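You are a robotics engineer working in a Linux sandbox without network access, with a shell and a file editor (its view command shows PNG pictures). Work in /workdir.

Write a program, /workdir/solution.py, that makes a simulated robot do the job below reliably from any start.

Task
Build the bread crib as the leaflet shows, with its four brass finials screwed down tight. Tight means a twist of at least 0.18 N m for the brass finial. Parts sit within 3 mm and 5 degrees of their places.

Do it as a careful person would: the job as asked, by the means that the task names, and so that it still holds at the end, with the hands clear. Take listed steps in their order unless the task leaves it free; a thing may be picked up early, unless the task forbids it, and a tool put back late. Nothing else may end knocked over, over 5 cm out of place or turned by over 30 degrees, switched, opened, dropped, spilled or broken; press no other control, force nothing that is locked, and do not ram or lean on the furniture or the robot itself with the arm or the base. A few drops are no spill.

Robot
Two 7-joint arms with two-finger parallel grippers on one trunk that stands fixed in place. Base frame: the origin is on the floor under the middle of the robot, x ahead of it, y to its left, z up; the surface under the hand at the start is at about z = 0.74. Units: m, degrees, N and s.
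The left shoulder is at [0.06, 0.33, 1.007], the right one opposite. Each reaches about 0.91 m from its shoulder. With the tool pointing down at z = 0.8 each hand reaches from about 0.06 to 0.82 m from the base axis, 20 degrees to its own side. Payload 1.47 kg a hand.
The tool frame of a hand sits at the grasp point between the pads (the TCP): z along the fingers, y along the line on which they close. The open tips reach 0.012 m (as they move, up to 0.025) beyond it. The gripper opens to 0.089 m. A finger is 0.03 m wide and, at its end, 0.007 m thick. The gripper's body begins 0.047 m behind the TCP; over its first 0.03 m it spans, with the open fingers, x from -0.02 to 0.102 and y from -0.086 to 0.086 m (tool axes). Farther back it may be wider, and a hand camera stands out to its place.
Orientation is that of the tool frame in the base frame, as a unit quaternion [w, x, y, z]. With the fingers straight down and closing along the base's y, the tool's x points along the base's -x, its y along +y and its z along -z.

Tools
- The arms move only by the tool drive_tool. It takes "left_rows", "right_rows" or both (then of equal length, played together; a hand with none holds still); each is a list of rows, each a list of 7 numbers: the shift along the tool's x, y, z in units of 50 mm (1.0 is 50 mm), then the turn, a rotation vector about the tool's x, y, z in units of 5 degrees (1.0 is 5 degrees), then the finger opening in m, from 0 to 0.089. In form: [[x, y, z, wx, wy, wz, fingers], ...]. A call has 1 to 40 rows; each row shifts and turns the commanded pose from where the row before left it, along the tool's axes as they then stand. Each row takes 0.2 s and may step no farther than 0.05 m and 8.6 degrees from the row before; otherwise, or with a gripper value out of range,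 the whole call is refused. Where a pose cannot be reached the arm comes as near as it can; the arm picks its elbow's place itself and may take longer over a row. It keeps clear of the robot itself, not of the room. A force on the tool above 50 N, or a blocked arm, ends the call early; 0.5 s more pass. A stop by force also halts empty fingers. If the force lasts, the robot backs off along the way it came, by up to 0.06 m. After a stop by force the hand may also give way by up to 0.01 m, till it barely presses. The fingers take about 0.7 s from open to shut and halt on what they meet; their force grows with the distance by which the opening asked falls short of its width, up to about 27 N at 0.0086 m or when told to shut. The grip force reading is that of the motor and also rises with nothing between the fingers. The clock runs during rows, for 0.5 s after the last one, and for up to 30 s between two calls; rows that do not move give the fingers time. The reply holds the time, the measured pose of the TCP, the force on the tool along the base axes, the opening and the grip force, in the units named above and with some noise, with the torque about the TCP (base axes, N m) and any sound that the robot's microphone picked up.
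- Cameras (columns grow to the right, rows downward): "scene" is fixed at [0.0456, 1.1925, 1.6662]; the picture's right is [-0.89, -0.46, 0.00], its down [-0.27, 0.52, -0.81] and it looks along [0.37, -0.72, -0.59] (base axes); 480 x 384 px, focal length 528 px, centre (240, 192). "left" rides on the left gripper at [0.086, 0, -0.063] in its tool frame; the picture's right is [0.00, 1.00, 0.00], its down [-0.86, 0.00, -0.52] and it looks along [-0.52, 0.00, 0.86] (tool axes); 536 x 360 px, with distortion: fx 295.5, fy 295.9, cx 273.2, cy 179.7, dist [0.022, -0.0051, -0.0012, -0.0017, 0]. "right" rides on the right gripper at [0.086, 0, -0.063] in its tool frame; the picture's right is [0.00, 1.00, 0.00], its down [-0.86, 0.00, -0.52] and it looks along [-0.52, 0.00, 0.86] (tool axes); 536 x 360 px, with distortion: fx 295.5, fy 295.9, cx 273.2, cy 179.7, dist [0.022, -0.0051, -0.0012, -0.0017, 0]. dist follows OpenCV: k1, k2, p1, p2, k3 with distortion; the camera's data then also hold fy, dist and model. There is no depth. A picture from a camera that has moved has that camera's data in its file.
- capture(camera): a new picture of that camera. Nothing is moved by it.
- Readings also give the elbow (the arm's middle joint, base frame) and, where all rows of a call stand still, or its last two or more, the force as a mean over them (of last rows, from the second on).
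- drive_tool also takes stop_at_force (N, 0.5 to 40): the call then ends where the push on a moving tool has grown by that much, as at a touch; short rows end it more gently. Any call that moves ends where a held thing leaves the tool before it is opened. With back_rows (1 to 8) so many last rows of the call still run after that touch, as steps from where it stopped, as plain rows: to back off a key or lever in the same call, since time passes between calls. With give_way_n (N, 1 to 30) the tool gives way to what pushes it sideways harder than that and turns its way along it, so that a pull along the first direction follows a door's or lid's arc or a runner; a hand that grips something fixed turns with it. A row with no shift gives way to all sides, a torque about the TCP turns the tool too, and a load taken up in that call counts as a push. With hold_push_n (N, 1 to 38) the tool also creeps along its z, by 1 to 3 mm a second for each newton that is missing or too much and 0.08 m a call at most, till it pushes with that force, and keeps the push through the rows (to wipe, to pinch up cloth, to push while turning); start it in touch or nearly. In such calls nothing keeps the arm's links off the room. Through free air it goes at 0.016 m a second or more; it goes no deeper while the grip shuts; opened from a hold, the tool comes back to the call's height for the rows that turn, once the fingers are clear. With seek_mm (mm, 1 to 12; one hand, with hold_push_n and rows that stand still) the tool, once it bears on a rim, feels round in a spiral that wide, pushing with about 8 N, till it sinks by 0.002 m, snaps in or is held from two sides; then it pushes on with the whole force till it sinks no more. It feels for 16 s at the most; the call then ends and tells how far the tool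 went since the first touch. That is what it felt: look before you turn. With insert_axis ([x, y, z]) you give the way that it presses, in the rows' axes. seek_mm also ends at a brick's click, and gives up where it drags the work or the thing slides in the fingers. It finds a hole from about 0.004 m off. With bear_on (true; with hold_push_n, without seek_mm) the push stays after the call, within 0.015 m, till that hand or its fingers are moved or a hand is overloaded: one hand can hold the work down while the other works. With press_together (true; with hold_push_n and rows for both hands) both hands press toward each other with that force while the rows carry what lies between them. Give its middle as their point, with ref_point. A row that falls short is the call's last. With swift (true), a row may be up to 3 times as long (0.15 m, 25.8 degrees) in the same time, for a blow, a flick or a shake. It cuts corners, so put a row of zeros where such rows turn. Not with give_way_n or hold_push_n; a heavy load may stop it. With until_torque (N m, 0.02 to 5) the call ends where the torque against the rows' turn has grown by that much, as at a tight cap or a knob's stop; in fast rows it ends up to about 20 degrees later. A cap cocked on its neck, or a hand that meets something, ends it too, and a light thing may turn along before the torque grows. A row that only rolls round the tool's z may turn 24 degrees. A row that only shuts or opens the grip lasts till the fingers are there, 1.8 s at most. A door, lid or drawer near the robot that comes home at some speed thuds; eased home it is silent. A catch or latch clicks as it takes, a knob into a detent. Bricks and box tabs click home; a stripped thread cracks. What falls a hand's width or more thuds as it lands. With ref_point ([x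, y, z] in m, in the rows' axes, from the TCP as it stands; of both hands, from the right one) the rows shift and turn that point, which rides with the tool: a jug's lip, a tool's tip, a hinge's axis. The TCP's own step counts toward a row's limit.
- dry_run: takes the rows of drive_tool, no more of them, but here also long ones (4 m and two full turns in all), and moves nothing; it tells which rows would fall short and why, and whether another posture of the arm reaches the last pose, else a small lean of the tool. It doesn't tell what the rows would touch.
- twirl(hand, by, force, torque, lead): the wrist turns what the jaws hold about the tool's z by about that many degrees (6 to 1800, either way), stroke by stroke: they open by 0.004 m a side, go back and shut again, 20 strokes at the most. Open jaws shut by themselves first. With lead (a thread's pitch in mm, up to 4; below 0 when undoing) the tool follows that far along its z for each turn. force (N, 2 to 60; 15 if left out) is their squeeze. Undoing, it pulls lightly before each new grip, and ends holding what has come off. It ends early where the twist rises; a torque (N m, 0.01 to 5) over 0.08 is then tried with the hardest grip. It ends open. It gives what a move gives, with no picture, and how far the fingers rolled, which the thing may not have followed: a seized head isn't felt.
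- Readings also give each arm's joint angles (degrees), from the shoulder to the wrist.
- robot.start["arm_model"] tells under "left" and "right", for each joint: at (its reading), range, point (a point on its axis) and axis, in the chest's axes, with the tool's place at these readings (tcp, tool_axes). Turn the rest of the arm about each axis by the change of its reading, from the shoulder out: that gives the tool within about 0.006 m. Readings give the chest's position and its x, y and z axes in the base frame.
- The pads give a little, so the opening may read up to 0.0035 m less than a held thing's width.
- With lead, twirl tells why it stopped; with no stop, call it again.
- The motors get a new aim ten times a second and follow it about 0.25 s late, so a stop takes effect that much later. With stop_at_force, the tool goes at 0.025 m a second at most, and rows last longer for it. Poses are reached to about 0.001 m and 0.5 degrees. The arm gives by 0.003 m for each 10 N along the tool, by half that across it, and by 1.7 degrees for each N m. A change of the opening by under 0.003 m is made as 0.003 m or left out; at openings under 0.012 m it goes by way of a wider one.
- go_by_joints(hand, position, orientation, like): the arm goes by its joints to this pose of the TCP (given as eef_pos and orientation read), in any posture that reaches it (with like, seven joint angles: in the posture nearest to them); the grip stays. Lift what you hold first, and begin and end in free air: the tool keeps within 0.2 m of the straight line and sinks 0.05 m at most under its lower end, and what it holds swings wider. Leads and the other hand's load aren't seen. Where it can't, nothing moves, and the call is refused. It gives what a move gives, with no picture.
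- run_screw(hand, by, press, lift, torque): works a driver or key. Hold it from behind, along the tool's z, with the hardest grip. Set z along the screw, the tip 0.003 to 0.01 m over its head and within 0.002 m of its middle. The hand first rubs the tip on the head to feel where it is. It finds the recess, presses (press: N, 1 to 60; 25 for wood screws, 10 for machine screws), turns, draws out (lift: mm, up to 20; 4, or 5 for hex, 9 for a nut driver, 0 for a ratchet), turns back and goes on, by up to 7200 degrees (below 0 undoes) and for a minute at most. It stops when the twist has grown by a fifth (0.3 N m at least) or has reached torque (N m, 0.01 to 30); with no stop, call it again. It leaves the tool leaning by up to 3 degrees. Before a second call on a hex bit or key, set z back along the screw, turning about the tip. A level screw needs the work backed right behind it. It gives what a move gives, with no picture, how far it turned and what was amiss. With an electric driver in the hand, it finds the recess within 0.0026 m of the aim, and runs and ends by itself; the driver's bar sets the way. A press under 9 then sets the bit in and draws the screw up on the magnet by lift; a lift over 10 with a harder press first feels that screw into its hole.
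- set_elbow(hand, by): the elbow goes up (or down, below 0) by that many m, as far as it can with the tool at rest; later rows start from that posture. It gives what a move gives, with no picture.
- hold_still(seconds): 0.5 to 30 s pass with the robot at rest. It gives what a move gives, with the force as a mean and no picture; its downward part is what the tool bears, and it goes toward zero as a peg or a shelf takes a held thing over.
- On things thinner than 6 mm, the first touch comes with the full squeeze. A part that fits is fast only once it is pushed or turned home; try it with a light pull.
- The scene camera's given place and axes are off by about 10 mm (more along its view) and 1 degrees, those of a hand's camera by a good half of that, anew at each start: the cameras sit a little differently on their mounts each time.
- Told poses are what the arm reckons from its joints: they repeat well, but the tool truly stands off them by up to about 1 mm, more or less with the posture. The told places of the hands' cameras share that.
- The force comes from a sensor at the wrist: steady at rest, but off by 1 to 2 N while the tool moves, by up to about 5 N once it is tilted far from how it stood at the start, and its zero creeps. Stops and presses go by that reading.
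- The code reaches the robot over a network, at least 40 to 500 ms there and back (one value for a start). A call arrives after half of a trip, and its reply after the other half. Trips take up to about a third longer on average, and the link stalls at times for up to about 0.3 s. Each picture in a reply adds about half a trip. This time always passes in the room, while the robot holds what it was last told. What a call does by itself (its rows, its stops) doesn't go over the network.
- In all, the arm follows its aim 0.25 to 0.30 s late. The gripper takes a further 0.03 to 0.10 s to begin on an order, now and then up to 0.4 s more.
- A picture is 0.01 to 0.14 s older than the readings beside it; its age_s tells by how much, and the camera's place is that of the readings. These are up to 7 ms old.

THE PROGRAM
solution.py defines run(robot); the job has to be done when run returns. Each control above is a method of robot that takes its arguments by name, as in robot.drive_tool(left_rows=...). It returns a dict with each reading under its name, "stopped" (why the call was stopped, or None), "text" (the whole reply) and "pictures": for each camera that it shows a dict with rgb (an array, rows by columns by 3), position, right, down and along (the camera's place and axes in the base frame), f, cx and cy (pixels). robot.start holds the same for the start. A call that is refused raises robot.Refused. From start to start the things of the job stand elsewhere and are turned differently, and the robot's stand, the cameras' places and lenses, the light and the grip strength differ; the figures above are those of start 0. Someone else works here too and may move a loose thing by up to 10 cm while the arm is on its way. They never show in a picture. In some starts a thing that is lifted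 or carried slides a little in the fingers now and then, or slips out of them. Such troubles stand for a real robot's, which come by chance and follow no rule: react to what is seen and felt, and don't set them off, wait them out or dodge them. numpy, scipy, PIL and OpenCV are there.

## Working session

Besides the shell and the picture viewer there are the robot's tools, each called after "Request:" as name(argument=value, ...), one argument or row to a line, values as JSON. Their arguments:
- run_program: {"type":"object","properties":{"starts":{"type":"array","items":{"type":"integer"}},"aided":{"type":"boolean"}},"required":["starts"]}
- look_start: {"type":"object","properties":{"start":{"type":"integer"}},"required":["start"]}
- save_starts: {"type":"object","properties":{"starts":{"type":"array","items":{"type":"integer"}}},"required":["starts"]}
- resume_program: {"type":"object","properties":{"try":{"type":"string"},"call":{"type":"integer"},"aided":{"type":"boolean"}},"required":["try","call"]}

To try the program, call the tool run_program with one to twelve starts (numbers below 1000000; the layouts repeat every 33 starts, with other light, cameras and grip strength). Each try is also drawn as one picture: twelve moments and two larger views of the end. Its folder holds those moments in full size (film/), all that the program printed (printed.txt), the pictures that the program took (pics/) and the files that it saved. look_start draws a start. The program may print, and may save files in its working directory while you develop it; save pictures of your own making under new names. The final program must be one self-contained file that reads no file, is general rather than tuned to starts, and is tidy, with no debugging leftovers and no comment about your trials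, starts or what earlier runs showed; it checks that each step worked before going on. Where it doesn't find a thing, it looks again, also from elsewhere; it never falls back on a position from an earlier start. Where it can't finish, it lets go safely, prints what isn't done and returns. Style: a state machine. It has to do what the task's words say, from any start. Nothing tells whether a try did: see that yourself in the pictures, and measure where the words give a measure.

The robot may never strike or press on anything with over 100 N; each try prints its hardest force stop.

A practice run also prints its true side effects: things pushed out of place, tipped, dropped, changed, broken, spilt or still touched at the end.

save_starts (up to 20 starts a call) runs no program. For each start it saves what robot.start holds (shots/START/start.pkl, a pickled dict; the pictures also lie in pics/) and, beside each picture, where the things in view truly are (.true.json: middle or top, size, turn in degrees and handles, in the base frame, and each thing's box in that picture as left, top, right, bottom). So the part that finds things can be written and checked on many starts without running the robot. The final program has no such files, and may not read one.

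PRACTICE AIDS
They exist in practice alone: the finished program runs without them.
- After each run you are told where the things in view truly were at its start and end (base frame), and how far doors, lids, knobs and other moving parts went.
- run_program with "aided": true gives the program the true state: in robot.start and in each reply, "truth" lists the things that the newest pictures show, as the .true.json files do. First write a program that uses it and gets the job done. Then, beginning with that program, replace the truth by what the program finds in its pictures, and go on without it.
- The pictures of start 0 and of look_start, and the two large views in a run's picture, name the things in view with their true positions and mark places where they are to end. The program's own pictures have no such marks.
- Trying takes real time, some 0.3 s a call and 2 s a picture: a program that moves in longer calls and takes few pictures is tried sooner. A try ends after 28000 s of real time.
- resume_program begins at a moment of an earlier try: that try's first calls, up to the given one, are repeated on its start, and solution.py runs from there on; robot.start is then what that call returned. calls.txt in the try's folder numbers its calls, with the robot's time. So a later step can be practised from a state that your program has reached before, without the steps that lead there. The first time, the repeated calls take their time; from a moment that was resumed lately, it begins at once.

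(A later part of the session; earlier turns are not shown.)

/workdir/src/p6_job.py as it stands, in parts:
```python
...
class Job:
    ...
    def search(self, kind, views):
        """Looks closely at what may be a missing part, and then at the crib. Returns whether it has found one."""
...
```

```bash
cd /workdir && cat > t22.py <<'E'
import glob,re,sys,numpy as np
from collections import defaultdict
np.set_printoptions(precision=2,suppress=True,linewidth=200)
S=defaultdict(list);H=defaultdict(list)
for d in sorted(sum([glob.glob(f'runs/{a}_*') for a in sys.argv[1:]],[])):
    L=open(d+'/log.txt').read().split('\n')
    for i,l in enumerate(L):
        if '] carry' in l and (f:=re.search(r'fit held (.*?) (-?\d\S+) \[ *(\S+)',L[i-1])):
            nxt=[float(m[1]) for x in L[i:i+8] if (m:=re.search(r'fit held .*? (-?\d\S+) \[',x))][:2]
            cost=[re.search(r'cost (\S+)',x)[1] for x in L[i-6:i] if '->' in x and 'cost' in x]
            if len(nxt)==2: S[f[1]].append((float(f[2]),float(f[3]),*nxt,d[-2:]+l.split()[0],cost))
            k=f[1]
        if '] release' in l and 'lower' in L[i-1] and 'base' in L[i+1]: H[k].append(float(re.search(r' h (\S+)',L[i-1])[1]))
for k,v in S.items():
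    a=np.array([x[:4] for x in v]);print(k,len(a));print(np.percentile(a,[0,2,10,50,90,98,100],axis=0).T,'\n h',np.percentile(H[k] or [0],[0,2,10,50,90,95,98,100]))
    if k!='finial': print([x for x in v if x[0]<.3 or abs(x[1])>1.7])
E
python t22.py 028 029 030 | cut -c1-1500
```

```text
spindle 288
[[ 0.01  0.02  0.03  0.08  0.47  0.64  0.68]
 [-1.5  -1.2  -0.83 -0.2   0.33  0.73  1.4 ]
 [ 0.22  0.42  0.57  0.63  0.81  0.86  0.87]
 [ 0.02  0.03  0.04  0.09  0.26  0.33  0.42]] 
 h [-5.3  -4.45 -1.7   0.    1.1   1.5   2.03  2.4 ]
[(0.08, -1.1, 0.63, 0.07, '33[59', ['0.5']), (0.08, -0.1, 0.64, 0.06, '33[72', ['0.5']), (0.06, -0.1, 0.63, 0.11, '33[98', ['0.5']), (0.28, 0.2, 0.63, 0.22, '33[124', ['0.5']), (0.28, -0.2, 0.64, 0.07, '33[137', ['0.5']), (0.06, -0.3, 0.65, 0.1, '34[65', ['0.5']), (0.03, 0.2, 0.84, 0.07, '34[91', ['0.5']), (0.11, -0.3, 0.65, 0.05, '34[104', ['0.5']), (0.06, -0.4, 0.61, 0.05, '34[117', ['0.5']), (0.04, -0.1, 0.74, 0.22, '34[130', ['0.5']), (0.04, -0.5, 0.65, 0.06, '34[143', ['0.5']), (0.04, 0.0, 0.43, 0.14, '34[156', ['0.5']), (0.28, 0.2, 0.64, 0.11, '35[74', ['0.5']), (0.03, -0.4, 0.64, 0.13, '35[139', ['0.5']), (0.05, -0.3, 0.66, 0.05, '35[152', ['0.5']), (0.07, -0.7, 0.74, 0.03, '36[57', ['0.5']), (0.16, 0.4, 0.63, 0.19, '36[71', ['0.5']), (0.03, -0.3, 0.61, 0.08, '36[84', ['0.5']), (0.05, 0.4, 0.63, 0.04, '36[97', ['0.5']), (0.03, -0.2, 0.75, 0.33, '36[110', ['0.5']), (0.05, -0.1, 0.64, 0.09, '36[125', ['0.5']), (0.04, 0.8, 0.61, 0.11, '36[138', ['0.5']), (0.06, 0.0, 0.58, 0.03, '36[151', ['0.5']), (0.07, -1.1, 0.64, 0.17, '37[53', ['0.5']), (0.06, -0.8, 0.61, 0.1, '37[66', ['0.5']), (0.06, -1.2, 0.6, 0.1, '37[79', ['0.5']), (0.02, -1.0, 0.83, 0.1, '37[92', ['0.5']), (0.12, -0.2, 0.61, 0.06, '37[118', ['0.5']), (0.03, -0.4, 0.68, 0.03, '37[131',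 ['0.5']), (0.04, -0.5, 0.57, 0.07, '37[144', ['0.5']), (0.09, 0.3, 0.63, 0.07, '38[59', ['0.5']), (0.07, 0.3, 0.63, 0.15, '38[72', ['0.5']), (0.19, 0.8, 0.68, 0.08, '38[98', ['0.5']), (0.03, -0.2, 0.62, 0.13, '38[137', ['0.5']), (0
post 144
[[ 0.4   0.51  0.58  0.67  0.74  0.77  0.79]
 [-1.   -0.51 -0.2   0.3   0.9   1.21  1.5 ]
 [ 0.11  0.43  0.54  0.65  0.74  0.77  0.78]
 [ 0.11  0.49  0.56  0.66  0.75  0.78  0.79]] 
 h [-1.4  -1.   -0.4   0.5   1.2   1.48  2.    7.2 ]
[]
long rail 78
[[ 0.11  0.14  0.47  0.85  0.9   0.92  0.94]
 [-0.8  -0.7  -0.2   0.1   0.73  1.18  2.8 ]
 [ 0.13  0.19  0.45  0.67  0.84  0.88  0.89]
 [ 0.06  0.17  0.51  0.72  0.87  0.91  0.91]] 
 h [-1.2  -1.1   0.13  0.8   1.94  5.91  9.65 11.2 ]
[(0.16, 0.0, 0.13, 0.06, '34[373', ['4.1']), (0.12, -0.0, 0.32, 0.3, '42[237', ['6.5']), (0.11, 0.1, 0.56, 0.42, '61[237', ['4.0']), (0.38, 2.8, 0.23, 0.13, '80[221', ['0.6'])]
short rail 78
[[ 0.07  0.24  0.46  0.81  0.92  0.94  0.95]
 [-0.7  -0.65 -0.3   0.1   0.5   0.88  1.1 ]
 [ 0.23  0.28  0.47  0.66  0.75  0.79  0.87]
 [ 0.17  0.27  0.53  0.67  0.77  0.87  0.9 ]] 
 h [-1.3  -0.98 -0.5   0.3   1.2   1.55  3.66  9.7 ]
[(0.07, -0.0, 0.23, 0.17, '43[272', ['7.0']), (0.18, 0.0, 0.24, 0.34, '80[331', ['8.6'])]
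finial 178
[[ 0.06  0.1   0.15  0.27  0.4   0.49  0.6 ]
 [-0.7  -0.25  0.3   1.4   2.6   2.9   3.1 ]
 [ 0.09  0.16  0.21  0.3   0.42  0.49  0.6 ]
 [ 0.09  0.14  0.22  0.34  0.46  0.51  0.66]] 
 h [0. 0. 0. 0. 0. 0. 0. 0.]
```

```bash
cd /workdir && wc -l src/*.py && cat build.py && cat src/p1_geo.py src/p2_arm.py
```

```text
   77 src/dev.py
   82 src/p1_geo.py
  203 src/p2_arm.py
  209 src/p3_shapes.py
  310 src/p4_view.py
  223 src/p5_plan.py
  550 src/p6_job.py
 1654 total
import sys,re
parts=[open(f'/workdir/src/{n}').read().strip('\n') for n in ('p1_geo.py','p2_arm.py','p3_shapes.py','p4_view.py','p5_plan.py','p6_job.py')]
s='\n\n\n'.join(parts)+'\n'
if 'final' not in sys.argv:
    job=parts[-1]
    states=sorted(set(re.findall(r'(?:return|state =|else) \(?self\.(\w+)\b(?![\.\(\[])',job))&set(re.findall(r'def (\w+)\(self\):',job)))
    s+=f'\n\n_STATES={states}\n_NOSCREW={"noscrew" in sys.argv}\n'+open('/workdir/src/dev.py').read()
    for a in sys.argv[1:]:
        if a.endswith('.py'): s+='\n'+open(a).read()
    print(states)
open('/workdir/solution.py','w').write(s);compile(s,'s','exec')
"""Builds the bread crib: spindles, posts, long rails, short rails, finials.

Lengths are in metres and angles in degrees. A pose is a 4 x 4 matrix in the base frame.
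"""
import itertools
from collections import Counter
from dataclasses import dataclass, field
from functools import cached_property

import cv2
import numpy as np
from scipy.ndimage import gaussian_filter, map_coordinates
from scipy.spatial import ConvexHull, KDTree
from scipy.spatial.transform import Rotation

TABLE_Z = 0.74
UP = np.array([0.0, 0.0, 1.0])


# ---------------------------------------------------------------- poses

def shift(x=0.0, y=0.0, z=0.0):
    pose = np.eye(4)
    pose[:3, 3] = x, y, z
    return pose


def turn(x=0.0, y=0.0, z=0.0):
    """The pose that turns by this rotation vector."""
    pose = np.eye(4)
    pose[:3, :3] = cv2.Rodrigues(np.radians([x, y, z]))[0]
    return pose


def nudge(change):
    """The pose of six small changes: three shifts and three turns."""
    return shift(*change[:3]) @ turn(*change[3:])


def invert(pose):
    inverse = np.eye(4)
    inverse[:3, :3] = pose[:3, :3].T
    inverse[:3, 3] = -pose[:3, 3] @ pose[:3, :3]
    return inverse


def apply(pose, points):
    return np.asarray(points) @ pose[:3, :3].T + pose[:3, 3]


def rotation_of(pose):
    return Rotation.from_matrix(pose[:3, :3]).as_rotvec(degrees=True)


def heading(vector):
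    return float(np.degrees(np.arctan2(vector[1], vector[0])))


def wrap(angle, period=360.0):
    return (angle + period / 2) % period - period / 2


def norm(vectors):
    return np.linalg.norm(vectors, axis=-1)


def lean_of(pose):
    """The angle between a part's own z and the vertical."""
    return float(np.degrees(np.arccos(np.clip(pose[2, 2], -1, 1))))


def angle_between(one, two):
    """The angle of the turn from one pose to the other."""
    return float(np.degrees(np.arccos(np.clip((np.sum(one[:3, :3] * two[:3, :3]) - 1) / 2, -1, 1))))


def pointing(axis):
    """The turn that lays x along this axis and keeps y level."""
    return turn(z=heading(axis)) @ turn(y=-np.degrees(np.arctan2(axis[2], norm(axis[:2]))))


FINGERS_DOWN = turn(x=180)


# ---------------------------------------------------------------- arms

OPEN = 0.089
TOUCH = 6.0                 # the force that ends a careful move
TRAVEL_Z = 0.91             # on the way, nothing that an arm carries hangs lower
SWING_RADIUS = 0.66         # an arm swings no farther out, which keeps it off the leaflet
MAX_TWIST = 152.0
MAX_SWIVEL = 30.0           # of the upper arm; beyond it the elbow is put up again
WRIST_BEHIND, WRIST_ASIDE, WRIST_RANGE = 0.247, 0.076, 0.642
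ARM_ROOM = 0.19             # a wrist keeps so far from the other arm's shoulder
UPPER_ARM, FOREARM, FOREARM_KINK = 0.298, 0.351, 12.7
CAMERA_PLACE, CAMERA_RAY = (0.086, 0, -0.063), (-0.4, 0, 0.916)     # the ray passes above the fingers
HAND_CORNERS = np.array([(x, side * y, z) for side in (-1, 1) for x, y, z in [
    (-0.013, 0.025, 0.025), (0.013, 0.025, 0.025), (0.118, 0.024, -0.05), (-0.06, 0.064, -0.078)]])


class Setback(Exception):
    """A step has not worked out."""


def rows_for(step):
    """Equal rows of drive_tool, without the opening, that make up this step."""
    way, spin = step[:3, 3], rotation_of(step)
    only_rolls = norm(way) < 1e-7 and norm(spin[:2]) < 1e-5
    count = int(np.ceil(max(norm(way) / 0.045, norm(spin) / (23.9 if only_rolls else 8.4), 1e-3)))
    way = np.linalg.solve(sum(turn(*spin * k / count)[:3, :3] for k in range(count)), way)
    return count * [np.r_[way / 0.05, spin / count / 5].round(5).tolist()]


def steps_between(start, end):
    """Polar coordinates from the start, which is left out, to the end, about a row apart."""
    change = end - start
    way = norm([change[0], np.radians(change[1]) * max(start[0], end[0]), change[2]])
    angle = abs(change[1] + change[3]) + norm(change[4:]) + 0.3 * abs(change[1])
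    return np.linspace(start, end, int(max(way / 0.035, angle / 7.5) + 1.95))[1:]


class Arm:
    """One arm. It keeps track of the commanded pose, to which all rows refer."""

    def __init__(self, robot, side):
        self.robot, self.side, self.reply = robot, side, robot.start
        model = robot.start["arm_model"][side]
        self.shoulder = np.add(robot.start["chest position"], model["point"][0])
        self.outward = np.sign(self.shoulder[1])
        self.roll_sign = np.sign(model["axis"][6][2])
        self.aim = self.pose
        self.opening = OPEN
        self.part = None            # what the fingers hold, with its pose in the tool's frame
        self.failures = []          # poses at which something went wrong
        self.camera_error = np.zeros(6)
        self.table_colour = None

    def reading(self, name):
        return self.reply[f"{self.side}_{name}"]

    @property
    def pose(self):
        w, x, y, z = self.reading("orientation")
        pose = shift(*self.reading("eef_pos"))
        pose[:3, :3] = Rotation.from_quat([x, y, z, w]).as_matrix()
        return pose

    @property
    def width(self):
        return self.reading("grip_width")

    def polar(self, pose):
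        """Radius, azimuth, height, twist and lean (sideways, outward) of a tool pose, seen from the shoulder."""
        offset = pose[:3, 3] - self.shoulder
        azimuth = heading(offset)
        local = turn(z=-azimuth) @ pose
        along = local[:3, 2]
        tilt = np.degrees(np.arctan2(norm(along[:2]), -along[2]))
        outward, sideways = tilt * along[:2] / max(norm(along[:2]), 1e-9)
        twist = heading((turn(-sideways, outward) @ local)[:3, 0])
        return np.array([norm(offset[:2]), azimuth, pose[2, 3], twist, sideways, outward])

    def at(self, radius, azimuth, height, twist=0.0, sideways=0.0, outward=0.0):
        """The tool pose with these polar coordinates. With no twist the camera is on the far side."""
        return (shift(*self.shoulder[:2], height) @ turn(z=azimuth) @ shift(radius)
                @ turn(sideways, -outward) @ turn(z=twist) @ FINGERS_DOWN)

    def slack(self, pose):
        """How much farther the arm could stretch at this pose."""
        offset = pose[:3, 3] - WRIST_BEHIND * pose[:3, 2] - self.shoulder
        along = offset @ pose[:3, 2]
        return WRIST_RANGE - np.hypot(along, norm(offset - along * pose[:3, 2]) - WRIST_ASIDE)

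    def wrist_roll(self, pose):
        """About the angle of the last joint at this pose, with the elbow up."""
        offset = pose[:3, 3] - WRIST_BEHIND * pose[:3, 2] - self.shoulder
        wrist = norm(offset[:2]) - WRIST_ASIDE, offset[2]
        cosine = (FOREARM ** 2 + norm(wrist) ** 2 - UPPER_ARM ** 2) / (2 * FOREARM * norm(wrist))
        droop = np.degrees(np.arccos(min(cosine, 1))) + FOREARM_KINK - heading(wrist)
        return heading((turn(z=heading(offset)) @ turn(y=droop))[:3, 0] @ pose[:3, :3])

    def reaches(self, pose):
        if self.slack(pose) < 0 or norm(apply(pose, -WRIST_BEHIND * UP)[:2] - self.shoulder[:2] * (1, -1)) < ARM_ROOM:
            return False
        (radius, _, _, twist), roll = self.polar(pose)[:4], self.wrist_roll(pose)
        return radius > 0.25 and max(abs(twist), abs(roll)) < MAX_TWIST and abs(roll - twist) < 70

    def drawn_in(self, polar):
        """The pose of these polar coordinates, brought as far toward the shoulder as the reach demands."""
        polar = np.array(polar)
        while (slack := self.slack(self.at(*polar))) < -1e-4 and polar[0] > 0.3:
            polar[0] += slack
        return self.at(*polar)

    def raised(self, polar):
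        """These polar coordinates, so high that the hand and its part clear all that stands on the table."""
        corners = np.vstack([HAND_CORNERS, *([self.part.corners()] if self.part else [])])
        lack = TRAVEL_Z - apply(self.at(*polar), corners)[:, 2].min()
        return polar + max(lack, 0) * np.eye(6)[2]

    def drive(self, poses, **options):
        """Goes through the poses, with one row each where that is enough. Returns whether a touch ended it."""
        rows = [[*row, float(self.opening)] for start, end in zip([self.aim, *poses], poses)
                for row in rows_for(invert(start) @ end)]
        for first in range(0, len(rows), 40):
            self.reply = self.robot.drive_tool(**{f"{self.side}_rows": rows[first:first + 40]}, **options)
            if stopped := self.reply["stopped"]:
                self.aim = self.pose
                if "asked" not in stopped:
                    raise Setback(stopped)
                return True
        self.aim = poses[-1]
        return False

    def travel(self, target, exact=True):
        """Rises, goes over everything on arcs about the shoulder, and comes to rest at or above the target."""
        here = self.polar(self.aim)
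        here[3] += 360 * round((self.roll_sign * self.reading("joint angles")[6] - here[3]) / 360)
        start, end = self.raised(here), self.raised(self.polar(target))
        corners = [start, end]
        if abs(end[1] - start[1]) > 4 or abs(end[3] - start[3]) > 15:
            corners[1:1] = [np.r_[min(corner[0], SWING_RADIUS), corner[1:]] for corner in corners]
        path = [*steps_between(here, start), start]
        for one, two in zip(corners, corners[1:]):
            path += map(self.raised, steps_between(one, two))
        self.drive([self.drawn_in(polar) for polar in path + [end, end]])
        if abs(self.reading("joint angles")[2]) > MAX_SWIVEL:
            self.reply = self.robot.set_elbow(hand=self.side, by=0.3)
        error = invert(self.aim) @ self.pose
        share = 1.0 if norm(error[:3, 3]) > 0.0015 or norm(rotation_of(error)) > 0.8 else 0.25
        self.aim = self.aim @ nudge(share * np.r_[error[:3, 3], rotation_of(error)])
        if exact:
            self.check_arrival(error)

    def check_arrival(self, error):
        if norm(error[:3, 3]) > 0.01 or norm(rotation_of(error)) > 5:
            raise Setback(f"the {self.side} arm fell short of a pose")

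    def height_over(self, target):
        return self.pose[2, 3] - target[2, 3]

    def lower(self, target, *stages, force=TOUCH):
        """Comes down on the target in stages of (height over it, step). Returns whether a touch ended it."""
        def above(height):
            return self.drawn_in(self.polar(shift(z=height) @ target))

        heights = [self.aim[2, 3] - target[2, 3]]
        for height, step in stages:
            heights += [*np.linspace(heights[-1], height, int(np.ceil(abs(heights[-1] - height) / step)) + 1)[1:]]
        touched = self.drive([above(height) for height in heights + heights[-1:]], stop_at_force=force)
        if touched:
            self.aim = above(self.height_over(target))
        else:
            self.check_arrival(invert(self.aim) @ self.pose)
        return touched

    def seek(self):
        """Feels round for the hole that the part bears beside, and pushes it in."""
        self.reply = self.robot.drive_tool(**{f"{self.side}_rows": 3 * [7 * [0]]}, hold_push_n=8, seek_mm=3,
                                           insert_axis=(-self.aim[2, :3]).tolist())
        self.aim = self.pose

    def set_fingers(self, opening):
        self.opening = opening
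        self.drive([self.aim])

    def holds(self, width):
        return abs(self.width - width) < 0.0035

    def twirl(self, **options):
        """Lets the wrist turn what the fingers hold. Returns why it stopped."""
        self.reply = self.robot.twirl(hand=self.side, force=60, **options)
        self.aim, self.opening = self.pose, self.width
        return self.reply["stopped"] or ""

    def look(self):
        return View(self, self.robot.capture(camera=self.side)["pictures"][self.side])

    def look_at(self, point, twist, outward):
        """Takes a picture of a point from above, with this twist and lean of the hand."""
        tool = self.at(*self.polar(shift(*point))[:2], max(0.98, point[2] + 0.17), twist, outward=outward)
        eye, ray = apply(tool, CAMERA_PLACE), tool[:3, :3] @ CAMERA_RAY
        polar = self.polar(shift(*point - eye - ray * (point[2] - eye[2]) / ray[2]) @ tool)
        self.travel(self.at(np.clip(polar[0], 0.3, 0.72), *polar[1:]), exact=False)
        return self.look()
```

```bash
cd /workdir && cat src/p6_job.py | head -420
```

```text
# ---------------------------------------------------------------- the job

STATIONS = [(0.42, 20), (0.66, 14), (0.72, -8), (0.74, -30), (0.52, -38), (0.42, -10)]   # radius, azimuth outward
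ROUND_VIEWS = [(-140, 0), (-70, 12), (0, 35), (70, 12), (140, 0)]                        # twist, lean outward
GRIPPED = (0.003, 0.0005, 0.0002, 0.3, 1.0, 0.3)    # how far a part may sit off in the fingers: as it is taken,
CARRIED = (0.0003, 0.0005, 0.004, 0.3, 1.0, 0.3)    # after it may have slid down,
BLOCKED = (0.003, 0.0007, 0.003, 0.5, 3.0, 0.4)     # and after it has missed its seat
CRIB_PLAY = (0.004, 0.004, 0.0001, 0.02, 0.02, 2.0)
SEEN = 0.4                  # the share of its outline that a thing shows where it is
HOVER = 0.010               # how far over its entry a part is held for a last look
ENTERED = {SPINDLE: 0.008, POST: 0.008, LONG_RAIL: 0.012, SHORT_RAIL: 0.012, FINIAL: 0.008}    # height over the seat
THREAD = 0.001              # how far a finial sinks in a turn
PRESS = 14.0                # N on a rail
TWIST = 0.19                # N m that a finial must take
MAX_SETBACKS = 16
MAX_PICKS = 90


class Job:
    """The state machine. Each state is a method that returns the next state, or raises a Setback."""

    def __init__(self, robot):
        self.robot = robot
        self.arms = [Arm(robot, side) for side in ("left", "right")]
        self.arm = self.arms[0]                 # the arm at work; the other one is parked
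        self.table = Thing(None, np.eye(4))
        self.seats = crib_seats()
        self.crib = None
        self.fixtures = {}                      # the leaflet and the rack, by kind
        self.loose = []
        self.part = self.move = self.seat = None
        self.goals = []                         # the (host, seat) that the part at work may go to
        self.surveyed = False                   # whether things are known to be where they were seen
        self.setbacks = self.picks = self.misses = 0

    def run(self):
        state = self.begin
        while state:
            try:
                state = state()
            except (Setback, self.robot.Refused, ValueError) as setback:
                print(f"{state.__name__}: {setback}")
                self.setbacks += 1
                state = self.recover if self.setbacks <= MAX_SETBACKS + 3 else None
        self.report()

    # ------------------------------------------------------------ helpers

    def things(self, but=None):
        return [thing for thing in [self.crib, *self.fixtures.values(), *self.loose] if thing is not but]

    def open_seats(self, kind):
        return [(self.crib, seat) for seat in self.seats if seat.kind is kind and not seat.filled]

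    def rack_seats(self):
        """The seats of the rack over which there is nothing."""
        if not (rack := self.fixtures.get(RACK)):
            return []
        taken = KDTree(skin_of(self.things(but=rack))[:, :2])
        return [(rack, seat) for seat in rack_seats() if taken.query((rack.pose @ seat.pose)[:2, 3])[0] > 0.012]

    def spare_seats(self, kind, rest):
        """Places to put a part by. A spindle stands safer in the rack than on the table."""
        stands = kind is SPINDLE and lean_of(rest) < 1
        spare = [(self.table, Seat(kind, pose, cost=3.0 * stands)) for pose in free_places(kind, rest, self.things())]
        return spare + self.rack_seats() * stands

    def seat_of(self, part):
        """The open seat of the crib that a part is in, if any."""
        for _, seat in self.open_seats(part.kind):
            error = invert(self.crib.pose @ seat.pose) @ part.pose
            lean = min(lean_of(error), 180 - lean_of(error)) if part.kind.two_ended else lean_of(error)
            if norm(error[:2, 3]) < 0.003 and abs(error[2, 3]) < ENTERED[part.kind] and lean < 5:
                return seat
        return None

    def in_crib(self, part):
        return np.all(np.abs(apply(invert(self.crib.pose), part.skin())[:, :2]) < BASE.size[:2] / 2, axis=1).any()

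    def park(self):
        self.arm.travel(self.arm.at(0.36, 50 * self.arm.outward, 1.08), exact=False)

    def take_turn(self, arm):
        if arm is not self.arm:
            self.park()
            self.arm = arm
        return arm

    def look_round(self, point, arm=None):
        """Five close views of a point, by the arm on its side unless one is named."""
        arm = self.take_turn(arm or min(self.arms, key=lambda arm: norm(arm.shoulder - point)))
        return [arm.look_at(point, *way) for way in ROUND_VIEWS]

    def refit(self, thing, views, least=SEEN):
        """Corrects the pose of a thing from fresh views, and makes sure that it is still there."""
        play = CRIB_PLAY if thing is self.crib else ON_TABLE
        if fit(thing, views, self.things(but=thing), play, unseen=1.0) < least:
            raise Setback(f"the {thing.kind.name} is not where it was")

    def measure_hold(self, view, play):
        """Finds how the part sits in the fingers."""
        arm, part = self.arm, view.held[0]
        if not arm.holds(arm.part.width):
            raise Setback(f"the {part.kind.name} is not in the fingers")
        frame = shift(*apply(view.tool, PAD * UP)) @ turn(z=heading(view.tool[:3, 1]) - 90)
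        fit(part, [view], self.things(), play, frame=frame, reaches=(16, 8, 4, 3))
        arm.part.pose = invert(view.tool) @ part.pose

    # ------------------------------------------------------------ finding things

    def begin(self):
        """Parks the left arm, out of the right one's way."""
        self.take_turn(self.arms[1])
        return self.choose

    def survey(self):
        """Looks over the whole table with both hands, after each setback from other places."""
        aside = (0, 6, -6)[self.setbacks % 3]
        views = []
        for arm in sorted(self.arms, key=lambda arm: arm is not self.arm):
            for radius, azimuth in STATIONS:
                self.take_turn(arm).travel(arm.at(radius, azimuth * arm.outward + aside, 1.1, 2 * aside, outward=31),
                                           exact=False)
                views.append(arm.look())
            if not self.crib:
                arm.table_colour = table_colour(views[-len(STATIONS):])
        self.find_crib(views)
        self.find_the_rest(views)
        for kind in (LONG_RAIL, SHORT_RAIL, POST, FINIAL, SPINDLE):
            while self.missing(kind) > 0 and self.search(kind, views):
                pass
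        self.surveyed = True
        return self.choose

    def missing(self, kind):
        return len(self.open_seats(kind)) - sum(part.kind is kind for part in self.loose)

    def find_crib(self, views):
        if self.crib and fit(self.crib, views, [], CRIB_PLAY) > 0.6:
            return
        poses = guesses(BASE, 1, views, [])
        if not poses:
            raise Setback("the base is not in sight")
        crib = Thing(BASE, poses[0], self.seats)
        if self.crib and crib.pose[:2, 0] @ self.crib.pose[:2, 0] < 0:
            crib.pose = crib.pose @ turn(z=180)
        for arm in sorted(self.arms, key=lambda arm: arm is not self.arm):
            views = views + self.look_round(apply(crib.pose, 0.04 * UP), arm)
        if fit(crib, views, [], (0.01, 0.01, 0.0002, 0.5, 0.5, 3), reaches=(24, 24, 16, 16, 10, 10, 6, 6, 3, 3, 3),
               camera_play=(0.005, 0.005, 0.01, 0.7, 0.7, 0.7)) < 0.6:
            raise Setback("the base does not fit its pictures")
        self.crib = crib

    def find_the_rest(self, views):
        """Finds the leaflet and the rack, and the parts that are where they were seen before or laid out."""
        expected, self.loose = self.loose, []
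        for kind in (LEAFLET, RACK):
            for thing in find(kind, 1, views, self.things(but=self.fixtures.get(kind)), least=0.2):
                self.fixtures[kind] = thing
        self.confirm(expected, views)
        if self.missing(SPINDLE) > 0:
            self.confirm([Thing(SPINDLE, rack.pose @ seat.pose) for rack, seat in self.rack_seats()], views)
        if not self.picks:
            for kind in (LONG_RAIL, SHORT_RAIL, POST, FINIAL):
                self.loose += find(kind, self.missing(kind), views, self.things())

    def confirm(self, parts, views):
        """Adds those of these parts to the loose ones that the views bear out."""
        known = self.things() + parts
        self.loose += [part for part in parts if fit(part, views, known, ON_TABLE, reaches=(4, 3)) > 0.5]

    def search(self, kind, views):
        """Looks closely at what may be a missing part, and then at the crib. Returns whether it has found one."""
        points = [middle for middle, _ in itertools.islice(sightings(kind, views, self.things()), 3)]
        for point in points + [apply(self.crib.pose, 0.03 * UP)]:
            close = self.look_round(point)
            for middle, axis in itertools.islice(sightings(kind, close, self.things()), 2):
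                part, share = identify(kind, middle, axis, close, self.things())
                least = SEEN / 2 if self.in_crib(part) else SEEN        # wood shows faintly against wood
                if share > least and not any(part.overlaps(other) for other in self.loose if other.kind is kind):
                    if seat := self.seat_of(part):
                        seat.filled = True
                    else:
                        self.loose.append(part)
                    return True
        return False

    # ------------------------------------------------------------ choosing

    def choose(self):
        """Settles on the next step, in the leaflet's order. What has fallen into the crib comes out first."""
        self.part = self.move = None
        if self.setbacks > MAX_SETBACKS or self.picks > MAX_PICKS:
            return self.finish
        if not self.surveyed:
            return self.survey
        self.seat = self.next_seat()
        if not self.seat:
            return self.inspect
        strays = [part for part in self.loose if self.in_crib(part)]
        if not strays and self.seat.kind in (SPINDLE, FINIAL) and self.lack_of_reach(self.farthest_rod()) > 0:
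            return self.pull
        if not strays and self.seat.filled:
            return self.regrip if self.seat.kind is FINIAL else self.press
        parts = strays[-1:] or [part for part in self.loose if part.kind is self.seat.kind]
        if not parts:
            self.setbacks += 3
            raise Setback(f"no {self.seat.kind.name} is in sight")
        self.plan_for(parts, direct=parts[0].kind is self.seat.kind and len(strays) < 2)
        if self.move:
            return self.approach
        if strays and (seat := self.blocker(strays[-1])):
            seat.filled = seat.fast = False
            self.loose.append(Thing(seat.kind, self.crib.pose @ seat.pose))
            return self.choose
        self.part = parts[-1]
        return self.shove

    def next_seat(self):
        """A rail is pressed home before the next one is laid; a finial that is not yet tight waits for the others."""
        undone = [seat for seat in self.seats if not seat.done]
        return max((seat for seat in undone if seat.kind is undone[0].kind),
                   key=lambda seat: seat.filled != (seat.kind is FINIAL), default=None)

    def plan_for(self, parts, direct):
        """Plans the next move of one of these parts: to the crib, or to where it is handed over or turned further."""
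        kind, things = parts[0].kind, self.things(but=parts[0] if len(parts) == 1 else None)
        onward = self.open_seats(kind)
        self.goals = onward * direct
        cost, self.part, self.move = plan(self.arms, parts, self.goals, things)
        if not self.move and not any(picks(self.arms, part, skin_of(self.things())) for part in parts):
            return
        for number, rest in enumerate(kind.rests):
            if cost < 5.5 + 11 * number:
                return
            spare = self.spare_seats(kind, rest)
            for host, seat in spare:
                seat.cost += 1.5 + plan(self.arms, [Thing(kind, host.pose @ seat.pose)], onward, things)[0]
            spare = [(host, seat) for host, seat in spare if seat.cost < np.inf]
            onward, self.goals = onward + spare, self.goals + spare
            cost, self.part, self.move = plan(self.arms, parts, self.goals, things)

    def blocker(self, stray):
        """The seat whose part has to come out again before the hand can get at a part that lies in the crib."""
        filled = [seat for seat in self.seats if seat.filled]
        moves = picks(self.arms, stray, skin_of([Thing(BASE, self.crib.pose), *self.things(but=self.crib)]))
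        if not moves or picks(self.arms, stray, skin_of(self.things())):
            return None
        if filled[-1].kind not in (SPINDLE, POST):
            return filled[-1]
        skins = {seat: Thing(seat.kind, self.crib.pose @ seat.pose).skin() for seat in filled}
        ways = {move: [seat for seat in filled if clearance(move.tool, move.opening, skins[seat]) < 0.003]
                for move in moves}
        seats = ways[min(moves, key=lambda move: move.cost + 3 * len(ways[move]))]
        return (seats or filled)[-1]

    def screwing_pose(self, arm, seat):
        """The pose of the hand on a finial in this seat, at the beginning of a stroke."""
        tool = self.crib.pose @ seat.pose @ shift(z=FINIAL.grip + PAD) @ FINGERS_DOWN
        return tool @ turn(z=arm.polar(tool)[3] - STROKE_START)

    def screwing_arm(self, seat):
        return max(self.arms, key=lambda arm: arm.slack(self.screwing_pose(arm, seat)))

    def lack_of_reach(self, seat):
        arm = self.screwing_arm(seat)
        return 0.003 - arm.slack(shift(z=0.03) @ self.screwing_pose(arm, seat))

    def farthest_rod(self):
        """Of the finials' seats that are not done, the one that an upright hand can least reach."""
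        return max((seat for seat in self.seats if seat.kind is FINIAL and not seat.done), key=self.lack_of_reach)

    def pull(self):
        """Draws the base nearer by a bare rod, or later by the short rail on it, so that its finial is in reach."""
        seat = self.farthest_rod()
        arm, rod = self.screwing_arm(seat), Thing(ROD, self.crib.pose @ seat.pose @ shift(z=-0.058))
        rails = [Thing(SHORT_RAIL, self.crib.pose @ other.pose) for other in self.seats
                 if other.kind is SHORT_RAIL and other.done]
        handle = min(rails or [rod], key=lambda thing: norm((thing.pose - rod.pose)[:3, 3]))
        self.move = next(iter(picks([arm], handle, skin_of(self.things()))), None)
        if not self.move:
            raise Setback("the base is out of reach")
        grip = invert(self.crib.pose) @ self.move.tool
        self.take_turn(arm).opening = self.move.opening
        arm.travel(self.move.tool)
        self.refit(self.crib, [arm.look()])
        if arm.lower(self.crib.pose @ grip, (0, 0.005)):
            raise Setback(f"something is in the way at the {handle.kind.name}")
        arm.set_fingers(0)
        way = (arm.shoulder - rod.pose[:3, 3]) * (1, 1, 0)
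        way *= min(self.lack_of_reach(seat) + 0.004, 0.015) / norm(way)
        arm.drive([shift(*way * share) @ arm.aim for share in np.linspace(0.1, 1, 10)], stop_at_force=20)
        arm.set_fingers(self.move.opening)
        self.picks += 1
        self.crib.pose = shift(*way / 2) @ self.crib.pose
        views = [arm.look_at(apply(self.crib.pose, 0.04 * UP), twist, 20) for twist in (-30, 30)]
        if fit(self.crib, views, self.things(but=self.crib), (0.01, 0.01, 0.0002, 0.3, 0.3, 6),
               reaches=(24, 16, 10, 6, 3, 3)) < SEEN:
            raise Setback("the base is not where it was drawn")
        return self.choose

    def shove(self):
        """Pushes a part that the hand has no room to take out into the open."""
        part = self.part
        self.setbacks += 1
        hemmed_in = all(move.cost > 2 for move in picks(self.arms, part, skin_of(self.things())))
        if not (found := hemmed_in and way_out(self.arms, part, skin_of(self.things(but=part)))):
            raise Setback(f"there is no way to bring a {part.kind.name} to its place")
        self.move, way = found
        arm = self.take_turn(self.move.arm)
        arm.opening = 0
        arm.travel(self.move.tool)
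        if arm.lower(self.move.tool, (0.008, 0.005), (0, 0.002)) and arm.height_over(self.move.tool) > 0.003:
            raise Setback(f"something is in the way at the {part.kind.name}")
        arm.drive([shift(*way * share) @ arm.aim for share in np.linspace(0.05, 1, 20)], stop_at_force=TOUCH)
        return self.recover

    # ------------------------------------------------------------ bringing a part

    def approach(self):
        """Goes over the part, makes sure of its place, and comes down round it."""
        arm, part, move = self.take_turn(self.move.arm), self.part, self.move
        self.picks += 1
        grip = invert(part.pose) @ move.tool
        arm.opening = move.opening
        arm.travel(move.tool)
        self.refit(part, [arm.look()], least=0.15)
        tool = part.pose @ grip
        grazes = lowest(tool, move.opening)[0] < TABLE_Z + 0.001        # then the lower finger feels for the table
        if arm.lower(tool, (0.008, 0.005), (-0.004 * grazes, 0.002)) and arm.height_over(tool) > 0.003:
            raise Setback(f"something is in the way at the {part.kind.name}")
        return self.grasp

    def grasp(self):
        """Shuts the fingers, and checks by their width and by a look that they have the part."""
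        arm, part = self.arm, self.part
        arm.set_fingers(0)
        held, found = Thing(part.kind, self.move.hold.copy()), invert(arm.pose) @ part.pose
        if not arm.holds(held.width):
            raise Setback(f"the fingers did not close on the {part.kind.name}")
        held.pose[[0, 2], 3] = found[[0, 2], 3]
        self.loose.remove(part)
        arm.part, self.misses = held, 0
        swung = not part.kind.round and angle_between(found, held.pose) > 3
        self.measure_hold(arm.look(), CARRIED if swung else GRIPPED)
        return self.unscrew if part.kind is FINIAL and self.seat_of(part) else self.carry

    def carry(self):
        """Takes the part over the seat that suits the way it is held."""
        arm = self.arm
        self.move = put(arm, arm.part.pose, self.goals, skin_of(self.things()))
        if not self.move:
            raise Setback(f"there is no place for the {arm.part.kind.name} as it is held")
        arm.travel(self.move.tool)
        return self.align if self.surveyed else self.insert

    def align(self):
        """Measures the part and its host, first from high up, then just over the seat."""
        arm, (host, seat) = self.arm, self.move.goal
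        place = invert(host.pose) @ self.move.tool @ self.move.hold
        views = []
        for last in (False, True):
            views.append(arm.look())
            self.measure_hold(views[-1], BLOCKED if self.misses else CARRIED)
            if host is not self.table:
                self.refit(host, views)
            self.move.hold = arm.part.pose
            self.move.tool = host.pose @ place @ invert(self.move.hold)
            if not last and arm.lower(self.move.tool, (seat.entry + HOVER, 0.005)) and host is not self.table:
                raise Setback(f"something is in the way of the {seat.kind.name}")
        return self.insert

    def insert(self):
        """Lowers the part till it bears, and checks that this is in its seat."""
        arm, tool, (host, seat) = self.arm, self.move.tool, self.move.goal
        stages = [(seat.entry - 0.006, 0.0015), (0.008, 0.005)] if seat.entry > 0.03 else []
        arm.lower(tool, (seat.entry + HOVER, 0.005), *stages, (-0.006, 0.0015))
        if host is self.table:
            return self.release
        if arm.height_over(tool) > ENTERED[seat.kind]:
            arm.seek()
            aside = shift(*(arm.aim - tool)[:2, 3])
            host.pose, tool = aside @ host.pose, aside @ tool
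            self.move.tool = tool
            arm.lower(tool, (-0.006, 0.0015))
        height = arm.height_over(tool)
        if height > ENTERED[seat.kind] + 0.002:
            arm.drive(2 * [shift(z=seat.entry + HOVER - height) @ arm.aim])
            self.misses += 1
            if self.misses > 2:
                raise Setback(f"the {seat.kind.name} does not go in")
            return self.align
        self.seat = seat
        return self.screw if seat.kind is FINIAL else self.release

    def release(self):
        """Lets go, rises, and checks that the part has stayed."""
        arm, (host, seat) = self.arm, self.move.goal
        arm.part = None
        arm.set_fingers(self.move.opening)
        arm.travel(arm.aim)
        if not self.surveyed:
            return self.choose
        view = arm.look()
        self.part = Thing(seat.kind, host.pose @ seat.pose)
        self.loose.append(self.part)
        if host is self.crib:
            self.refit(host, [view])
            self.part.pose = host.pose @ seat.pose
        if seat.kind not in RAILS or host is not self.crib:
            self.refit(self.part, [view], least=0.2)
        if host is self.crib:
            self.loose.remove(self.part)
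            seat.filled = True
        return self.choose

    def press(self):
        """Presses a rail home with shut fingers, and checks how high it then lies."""
        seat = self.seat
        place, (length, _, height) = self.crib.pose @ seat.pose, seat.kind.size
```

```bash
cd /workdir && sed -n 417,560p src/p6_job.py; cat src/dev.py; cat hack3.py; cat ed.py
```

```text
    def press(self):
        """Presses a rail home with shut fingers, and checks how high it then lies."""
        seat = self.seat
        place, (length, _, height) = self.crib.pose @ seat.pose, seat.kind.size
        arm = self.take_turn(max(self.arms, key=lambda arm: arm.slack(place @ FINGERS_DOWN) + 0.03 * (arm is self.arm)))
        arm.set_fingers(0)
        for offset in (0, 0.2, -0.2, 0):
            tool = self.pressing_pose(arm, apply(place, (offset * length, 0, height / 2)))
            arm.travel(tool)
            arm.lower(tool, (0.014, 0.005), (-0.008, 0.002), force=PRESS)
            if arm.height_over(tool) < -0.003:
                break
            if not offset and arm.height_over(tool) < 0.002:
                seat.fast = True
                return self.choose
        seat.filled = False
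        raise Setback(f"the {seat.kind.name} does not lie in its seat")

    @staticmethod
    def pressing_pose(arm, point):
        """The most upright pose in which the shut fingertips touch this point."""
        for outward in range(0, 45, 5):
            tool = arm.at(*arm.polar(shift(*point))[:3], outward=outward) @ shift(z=-tip_reach(0))
            tool = shift(*tool[:2, 0] * 0.013 * np.sign(outward), point[2] - lowest(tool, 0)[0]) @ tool
            if arm.reaches(shift(z=0.03) @ tool):
                break
        return tool

    # ------------------------------------------------------------ screwing

    def regrip(self):
        """Comes down again on a finial that is on its rod but not yet tight."""
        arm = self.take_turn(self.screwing_arm(self.seat))
        arm.opening = FINIAL.width + 0.012
        arm.travel(self.screwing_pose(arm, self.seat))
        self.refit(self.crib, [arm.look()])
        if arm.lower(self.screwing_pose(arm, self.seat), (0.002, 0.003)):
            raise Setback("something is in the way at the finial")
        return self.screw

    def stroke(self, **options):
        """Grips the finial, turns it about its rod, lets go and turns back. Returns whether the twist ended it."""
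        arm, seat = self.arm, self.seat
        if arm.opening:
            arm.set_fingers(0)
        if not arm.holds(FINIAL.width):
            seat.filled = False
            raise Setback("the finial is not on its rod")
        rod, home = self.crib.pose @ seat.pose, self.screwing_pose(arm, seat)
        start = invert(rod) @ arm.aim
        ended = arm.drive([rod @ turn(z=-23.8 * row) @ start for row in range(1, 13)], **options)
        arm.set_fingers(FINIAL.width + 0.009)
        turned = STROKE_START - arm.polar(arm.aim)[3]
        height = max(arm.aim[2, 3] - home[2, 3] - turned / 360 * THREAD, 0)
        arm.drive([arm.aim @ turn(z=-turned * share) for share in (1 / 3, 2 / 3, 1)] + [home @ shift(z=-height)])
        return ended

    def screw(self):
        """Runs the finial down its rod, till it takes the twist that makes it tight."""
        self.arm.part, self.seat.filled = None, True
        for _ in range(16):
            if self.stroke(until_torque=TWIST):
                return self.tighten
        self.setbacks += 2
        raise Setback("the finial does not take the twist")

    def tighten(self):
        """Wrings the finial while the pads slip on it, as the wrist springs back a little when the twist stops it."""
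        for _ in range(2):
            self.stroke()
        self.seat.fast = True
        return self.choose

    def unscrew(self):
        """Turns a finial off its rod again."""
        arm = self.arm
        for _ in range(3):
            arm.twirl(by=-1800, lead=-1)
            if arm.holds(FINIAL.width):
                arm.opening = 0
                return self.carry
        arm.part = None
        raise Setback("the finial does not come off")

    # ------------------------------------------------------------ setbacks and the end

    def recover(self):
        """Forgets the part at work, puts down what is still held, and has everything looked at afresh."""
        arm, self.surveyed = self.arm, False
        if self.move:
            self.move.arm.failures.append(self.move.tool)
        if self.part in self.loose:
            self.loose.remove(self.part)
        arm.drive([arm.aim])
        if arm.part and arm.width > 0.005:
            kind, as_held = arm.part.kind, arm.pose @ arm.part.pose
            self.goals = []
            for rank, rest in enumerate([*kind.rests[:2], shift(*-as_held[:3, 3]) @ as_held]):
                self.goals += [(self.table, Seat(kind, pose, cost=10.0 * rank))
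                               for pose in free_places(kind, rest, self.things())]
            return self.carry
        arm.part = None
        if not arm.opening:
            arm.set_fingers(min(arm.width + 0.012, OPEN))
        return self.choose

    def inspect(self):
        """Looks at the finished crib from all round. A finial that is not down is seen to again."""
        views = self.look_round(apply(self.crib.pose, 0.08 * UP))
        self.refit(self.crib, views)
        for seat in self.seats[len(SPINDLE_SPOTS) + len(ROD_SPOTS):]:
            seat.filled = False
            part = Thing(seat.kind, self.crib.pose @ seat.pose)
            seat.filled = fit(part, views, self.things(), LEVEL, reaches=(5, 3, 3), unseen=1.0) > 0.2
            seat.fast = seat.filled and norm((part.pose - self.crib.pose @ seat.pose)[:3, 3]) < 0.003
        if (seat := self.next_seat()) and seat.kind is FINIAL:
            self.setbacks += 3
            raise Setback("a finial is not down on the rails")
        return self.finish

    def finish(self):
        self.park()

    def report(self):
        undone = Counter(f"{seat.kind.name} {'not fast' if seat.filled else 'not seen in its place'}"
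                         for seat in self.seats if not seat.done)
        if undone:
            print("Not done:", ", ".join(f"{count} x {what}" for what, count in undone.items()))
        else:
            print("The crib is built and its finials are tight.")


def run(robot):
    Job(robot).run()
# ---- development only: records every call, logs states and fits
import pickle as _pickle, time as _time, traceback as _tb, os as _os
np.set_printoptions(precision=1, suppress=True, linewidth=200)
def _pack(r):
    r = dict(r)
    if r.get("pictures"):
        r["pictures"] = {k: {**p, "rgb": None} for k, p in r["pictures"].items()}
    return r
class _S: log = None; n = 0; t = 0; job = None; hook = None
def _log(*a):
    print(f"[{_S.n} {_S.t:.0f}]", *a, file=_S.log, flush=True)
class _Recorder:
    def __init__(self, robot):
        self.robot, self.start, self.Refused = robot, robot.start, robot.Refused
        self.file = open("record.pkl", "wb") if type(robot).__name__ != "Replay" else None; self.put("start", {}, robot.start)
    def put(self, name, args, reply):
        if self.file: _pickle.dump((name, args, _pack(reply)), self.file); self.file.flush()
    def __getattr__(self, name):
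        def call(**args):
            _S.n += 1
            try: reply = getattr(self.robot, name)(**args)
            except self.Refused as e:
                self.put(name, args, {"refused": str(e)}); raise
            _S.t = reply.get("t", _S.t)
            extra = [l for l in reply["text"].split("\n") if "sound" in l or "heard" in l]
            if extra or name == "twirl" or "seek_mm" in args or (name == "set_elbow" and reply["stopped"]): _log("   ", name, reply["stopped"], extra, {k: v for k, v in reply.items() if not k.startswith(("left", "right", "chest", "stopped", "text", "t", "pictures"))})
            if "until_torque" in args:
                s = "left" if "left_rows" in args else "right"; _log("    stroke", len(args[s + "_rows"]), reply[s + "_force"], reply[s + "_torque"], reply[s + "_eef_pos"][2], (reply["stopped"] or "")[:18])
            self.put(name, args, reply); return reply
        return call
_fit = fit
def fit(thing, views, *a, **k):
    before = thing.pose.copy(); share = _fit(thing, views, *a, **k)
    if a[1] is not ANYHOW and (len(views) < 8 or thing.kind is BASE or k.get("reaches") == (4, 3)):
        f = k.get("frame"); f = shift(*before[:3, 3]) if f is None else f
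        d = invert(f) @ thing.pose @ invert(before) @ f
        _log("    fit", "held" if "frame" in k else "", thing.kind.name, f"{share:.2f}", d[:3, 3] * 1000, rotation_of(d))
    if _S.hook: _S.hook(thing, views, a, k, share, before)
    return share
_identify = identify
def identify(kind, middle, axis, *a):
    part, share = _identify(kind, middle, axis, *a)
    _log("    identify", kind.name, f"{share:.2f}", middle * 1000, "->", part.pose[:3, 3] * 1000, f"lean {lean_of(part.pose):.0f} yaw {heading(part.pose[:3, kind.long_axis]):.0f}")
    return part, share
_lower = Arm.lower
def _l(self, target, *st, **k):
    r = _lower(self, target, *st, **k); e = self.pose @ invert(self.aim)
    _log("    lower", r, f"h {self.height_over(target)*1000:.1f} e", (self.pose - self.aim)[:3, 3] * 1000, rotation_of(e), "F", self.reading("force"), "J", [round(self.reading("joint angles")[i]) for i in (2, 6)])
    return r
Arm.lower = _l
def _wrap(name):
    f = getattr(Job, name)
    def g(self):
        _S.job = self; a = self.arm; c = _time.process_time()
        if name not in ("choose", "approach", "grasp", "align", "insert"): _log(name, a.side, f"w {a.width:.4f}")
        try: nxt = f(self)
        except Exception as e:
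            _log("!!", name, repr(e)); raise
        if name in ("choose", "carry") and self.move and nxt.__name__ in ("approach", "align", "insert"):
            m = self.move; _log("    ->", m.arm.side, (self.part or m.arm.part).kind.name, f"cost {m.cost:.1f} open {m.opening:.3f}", (m.tool[:3, 3] * 1000).round(), m.arm.polar(m.tool)[3:], m.goal and ("crib" if m.goal[0] is self.crib else "SPARE"), f"cpu {_time.process_time()-c:.0f}")
        if name == "survey":
            _log("    ", [(t.kind.name, *(t.pose[:2, 3] * 1000).round().astype(int).tolist(), round(lean_of(t.pose))) for t in self.things()])
        return nxt
    g.__name__ = name; setattr(Job, name, g)
for _n in _STATES: _wrap(_n)
if _NOSCREW:
    def screw(self):
        self.arm.part, self.seat.filled, self.seat.fast = None, True, True
        self.arm.drive([self.arm.aim @ turn(z=40)])
        self.arm.set_fingers(0.036); return self.choose
    Job.screw = screw
_run = run
def run(robot):
    _S.log = _S.log or open("log.txt", "w")
    t = _time.time()
    try: _run(_Recorder(robot))
    finally: print("real", round(_time.time() - t), "cpu", round(_time.process_time()), "sim", _S.t)
# practice: lets some parts fall on the way
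MAX_SETBACKS = 40
_carry, _drive = Job.carry, Arm.drive
def carry(self):
    if not hasattr(_S, "g"):
        _S.g = np.random.default_rng(int(abs(self.crib.pose[0, 3]) * 1e5)); _S.which = set(_S.g.choice(20, 4, replace=False).tolist())
    n = sum(s.filled for s in self.seats)
    _S.drop = self.surveyed and n in _S.which
    _S.which.discard(n)
    return _carry(self)
Job.carry = carry
def drive(self, poses, **k):
    if getattr(_S, "drop", False) and len(poses) > 8:
        _S.drop = False; i = int(_S.g.integers(4, len(poses) - 2))
        _drive(self, poses[:i]); self.set_fingers(self.width + 0.008)
        _log("DROP", self.part.kind.name, i, len(poses), self.pose[:3, 3] * 1000); self.set_fingers(0)
        raise Setback("let fall")
    return _drive(self, poses, **k)
Arm.drive = drive
def inspect(self): return self.finish
Job.inspect = inspect
def sub(path, old, new):
    path='/workdir/src/'+path
    s=open(path).read(); assert s.count(old)==1,(path,old[:70],s.count(old)); open(path,'w').write(s.replace(old,new))
def between(path, a, b, new):
    path='/workdir/src/'+path
    s=open(path).read(); assert s.count(a)==1,(a,s.count(a)); i=s.index(a); j=s.index(b,i+1) if b else len(s); open(path,'w').write(s[:i]+new+s[j:])
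```

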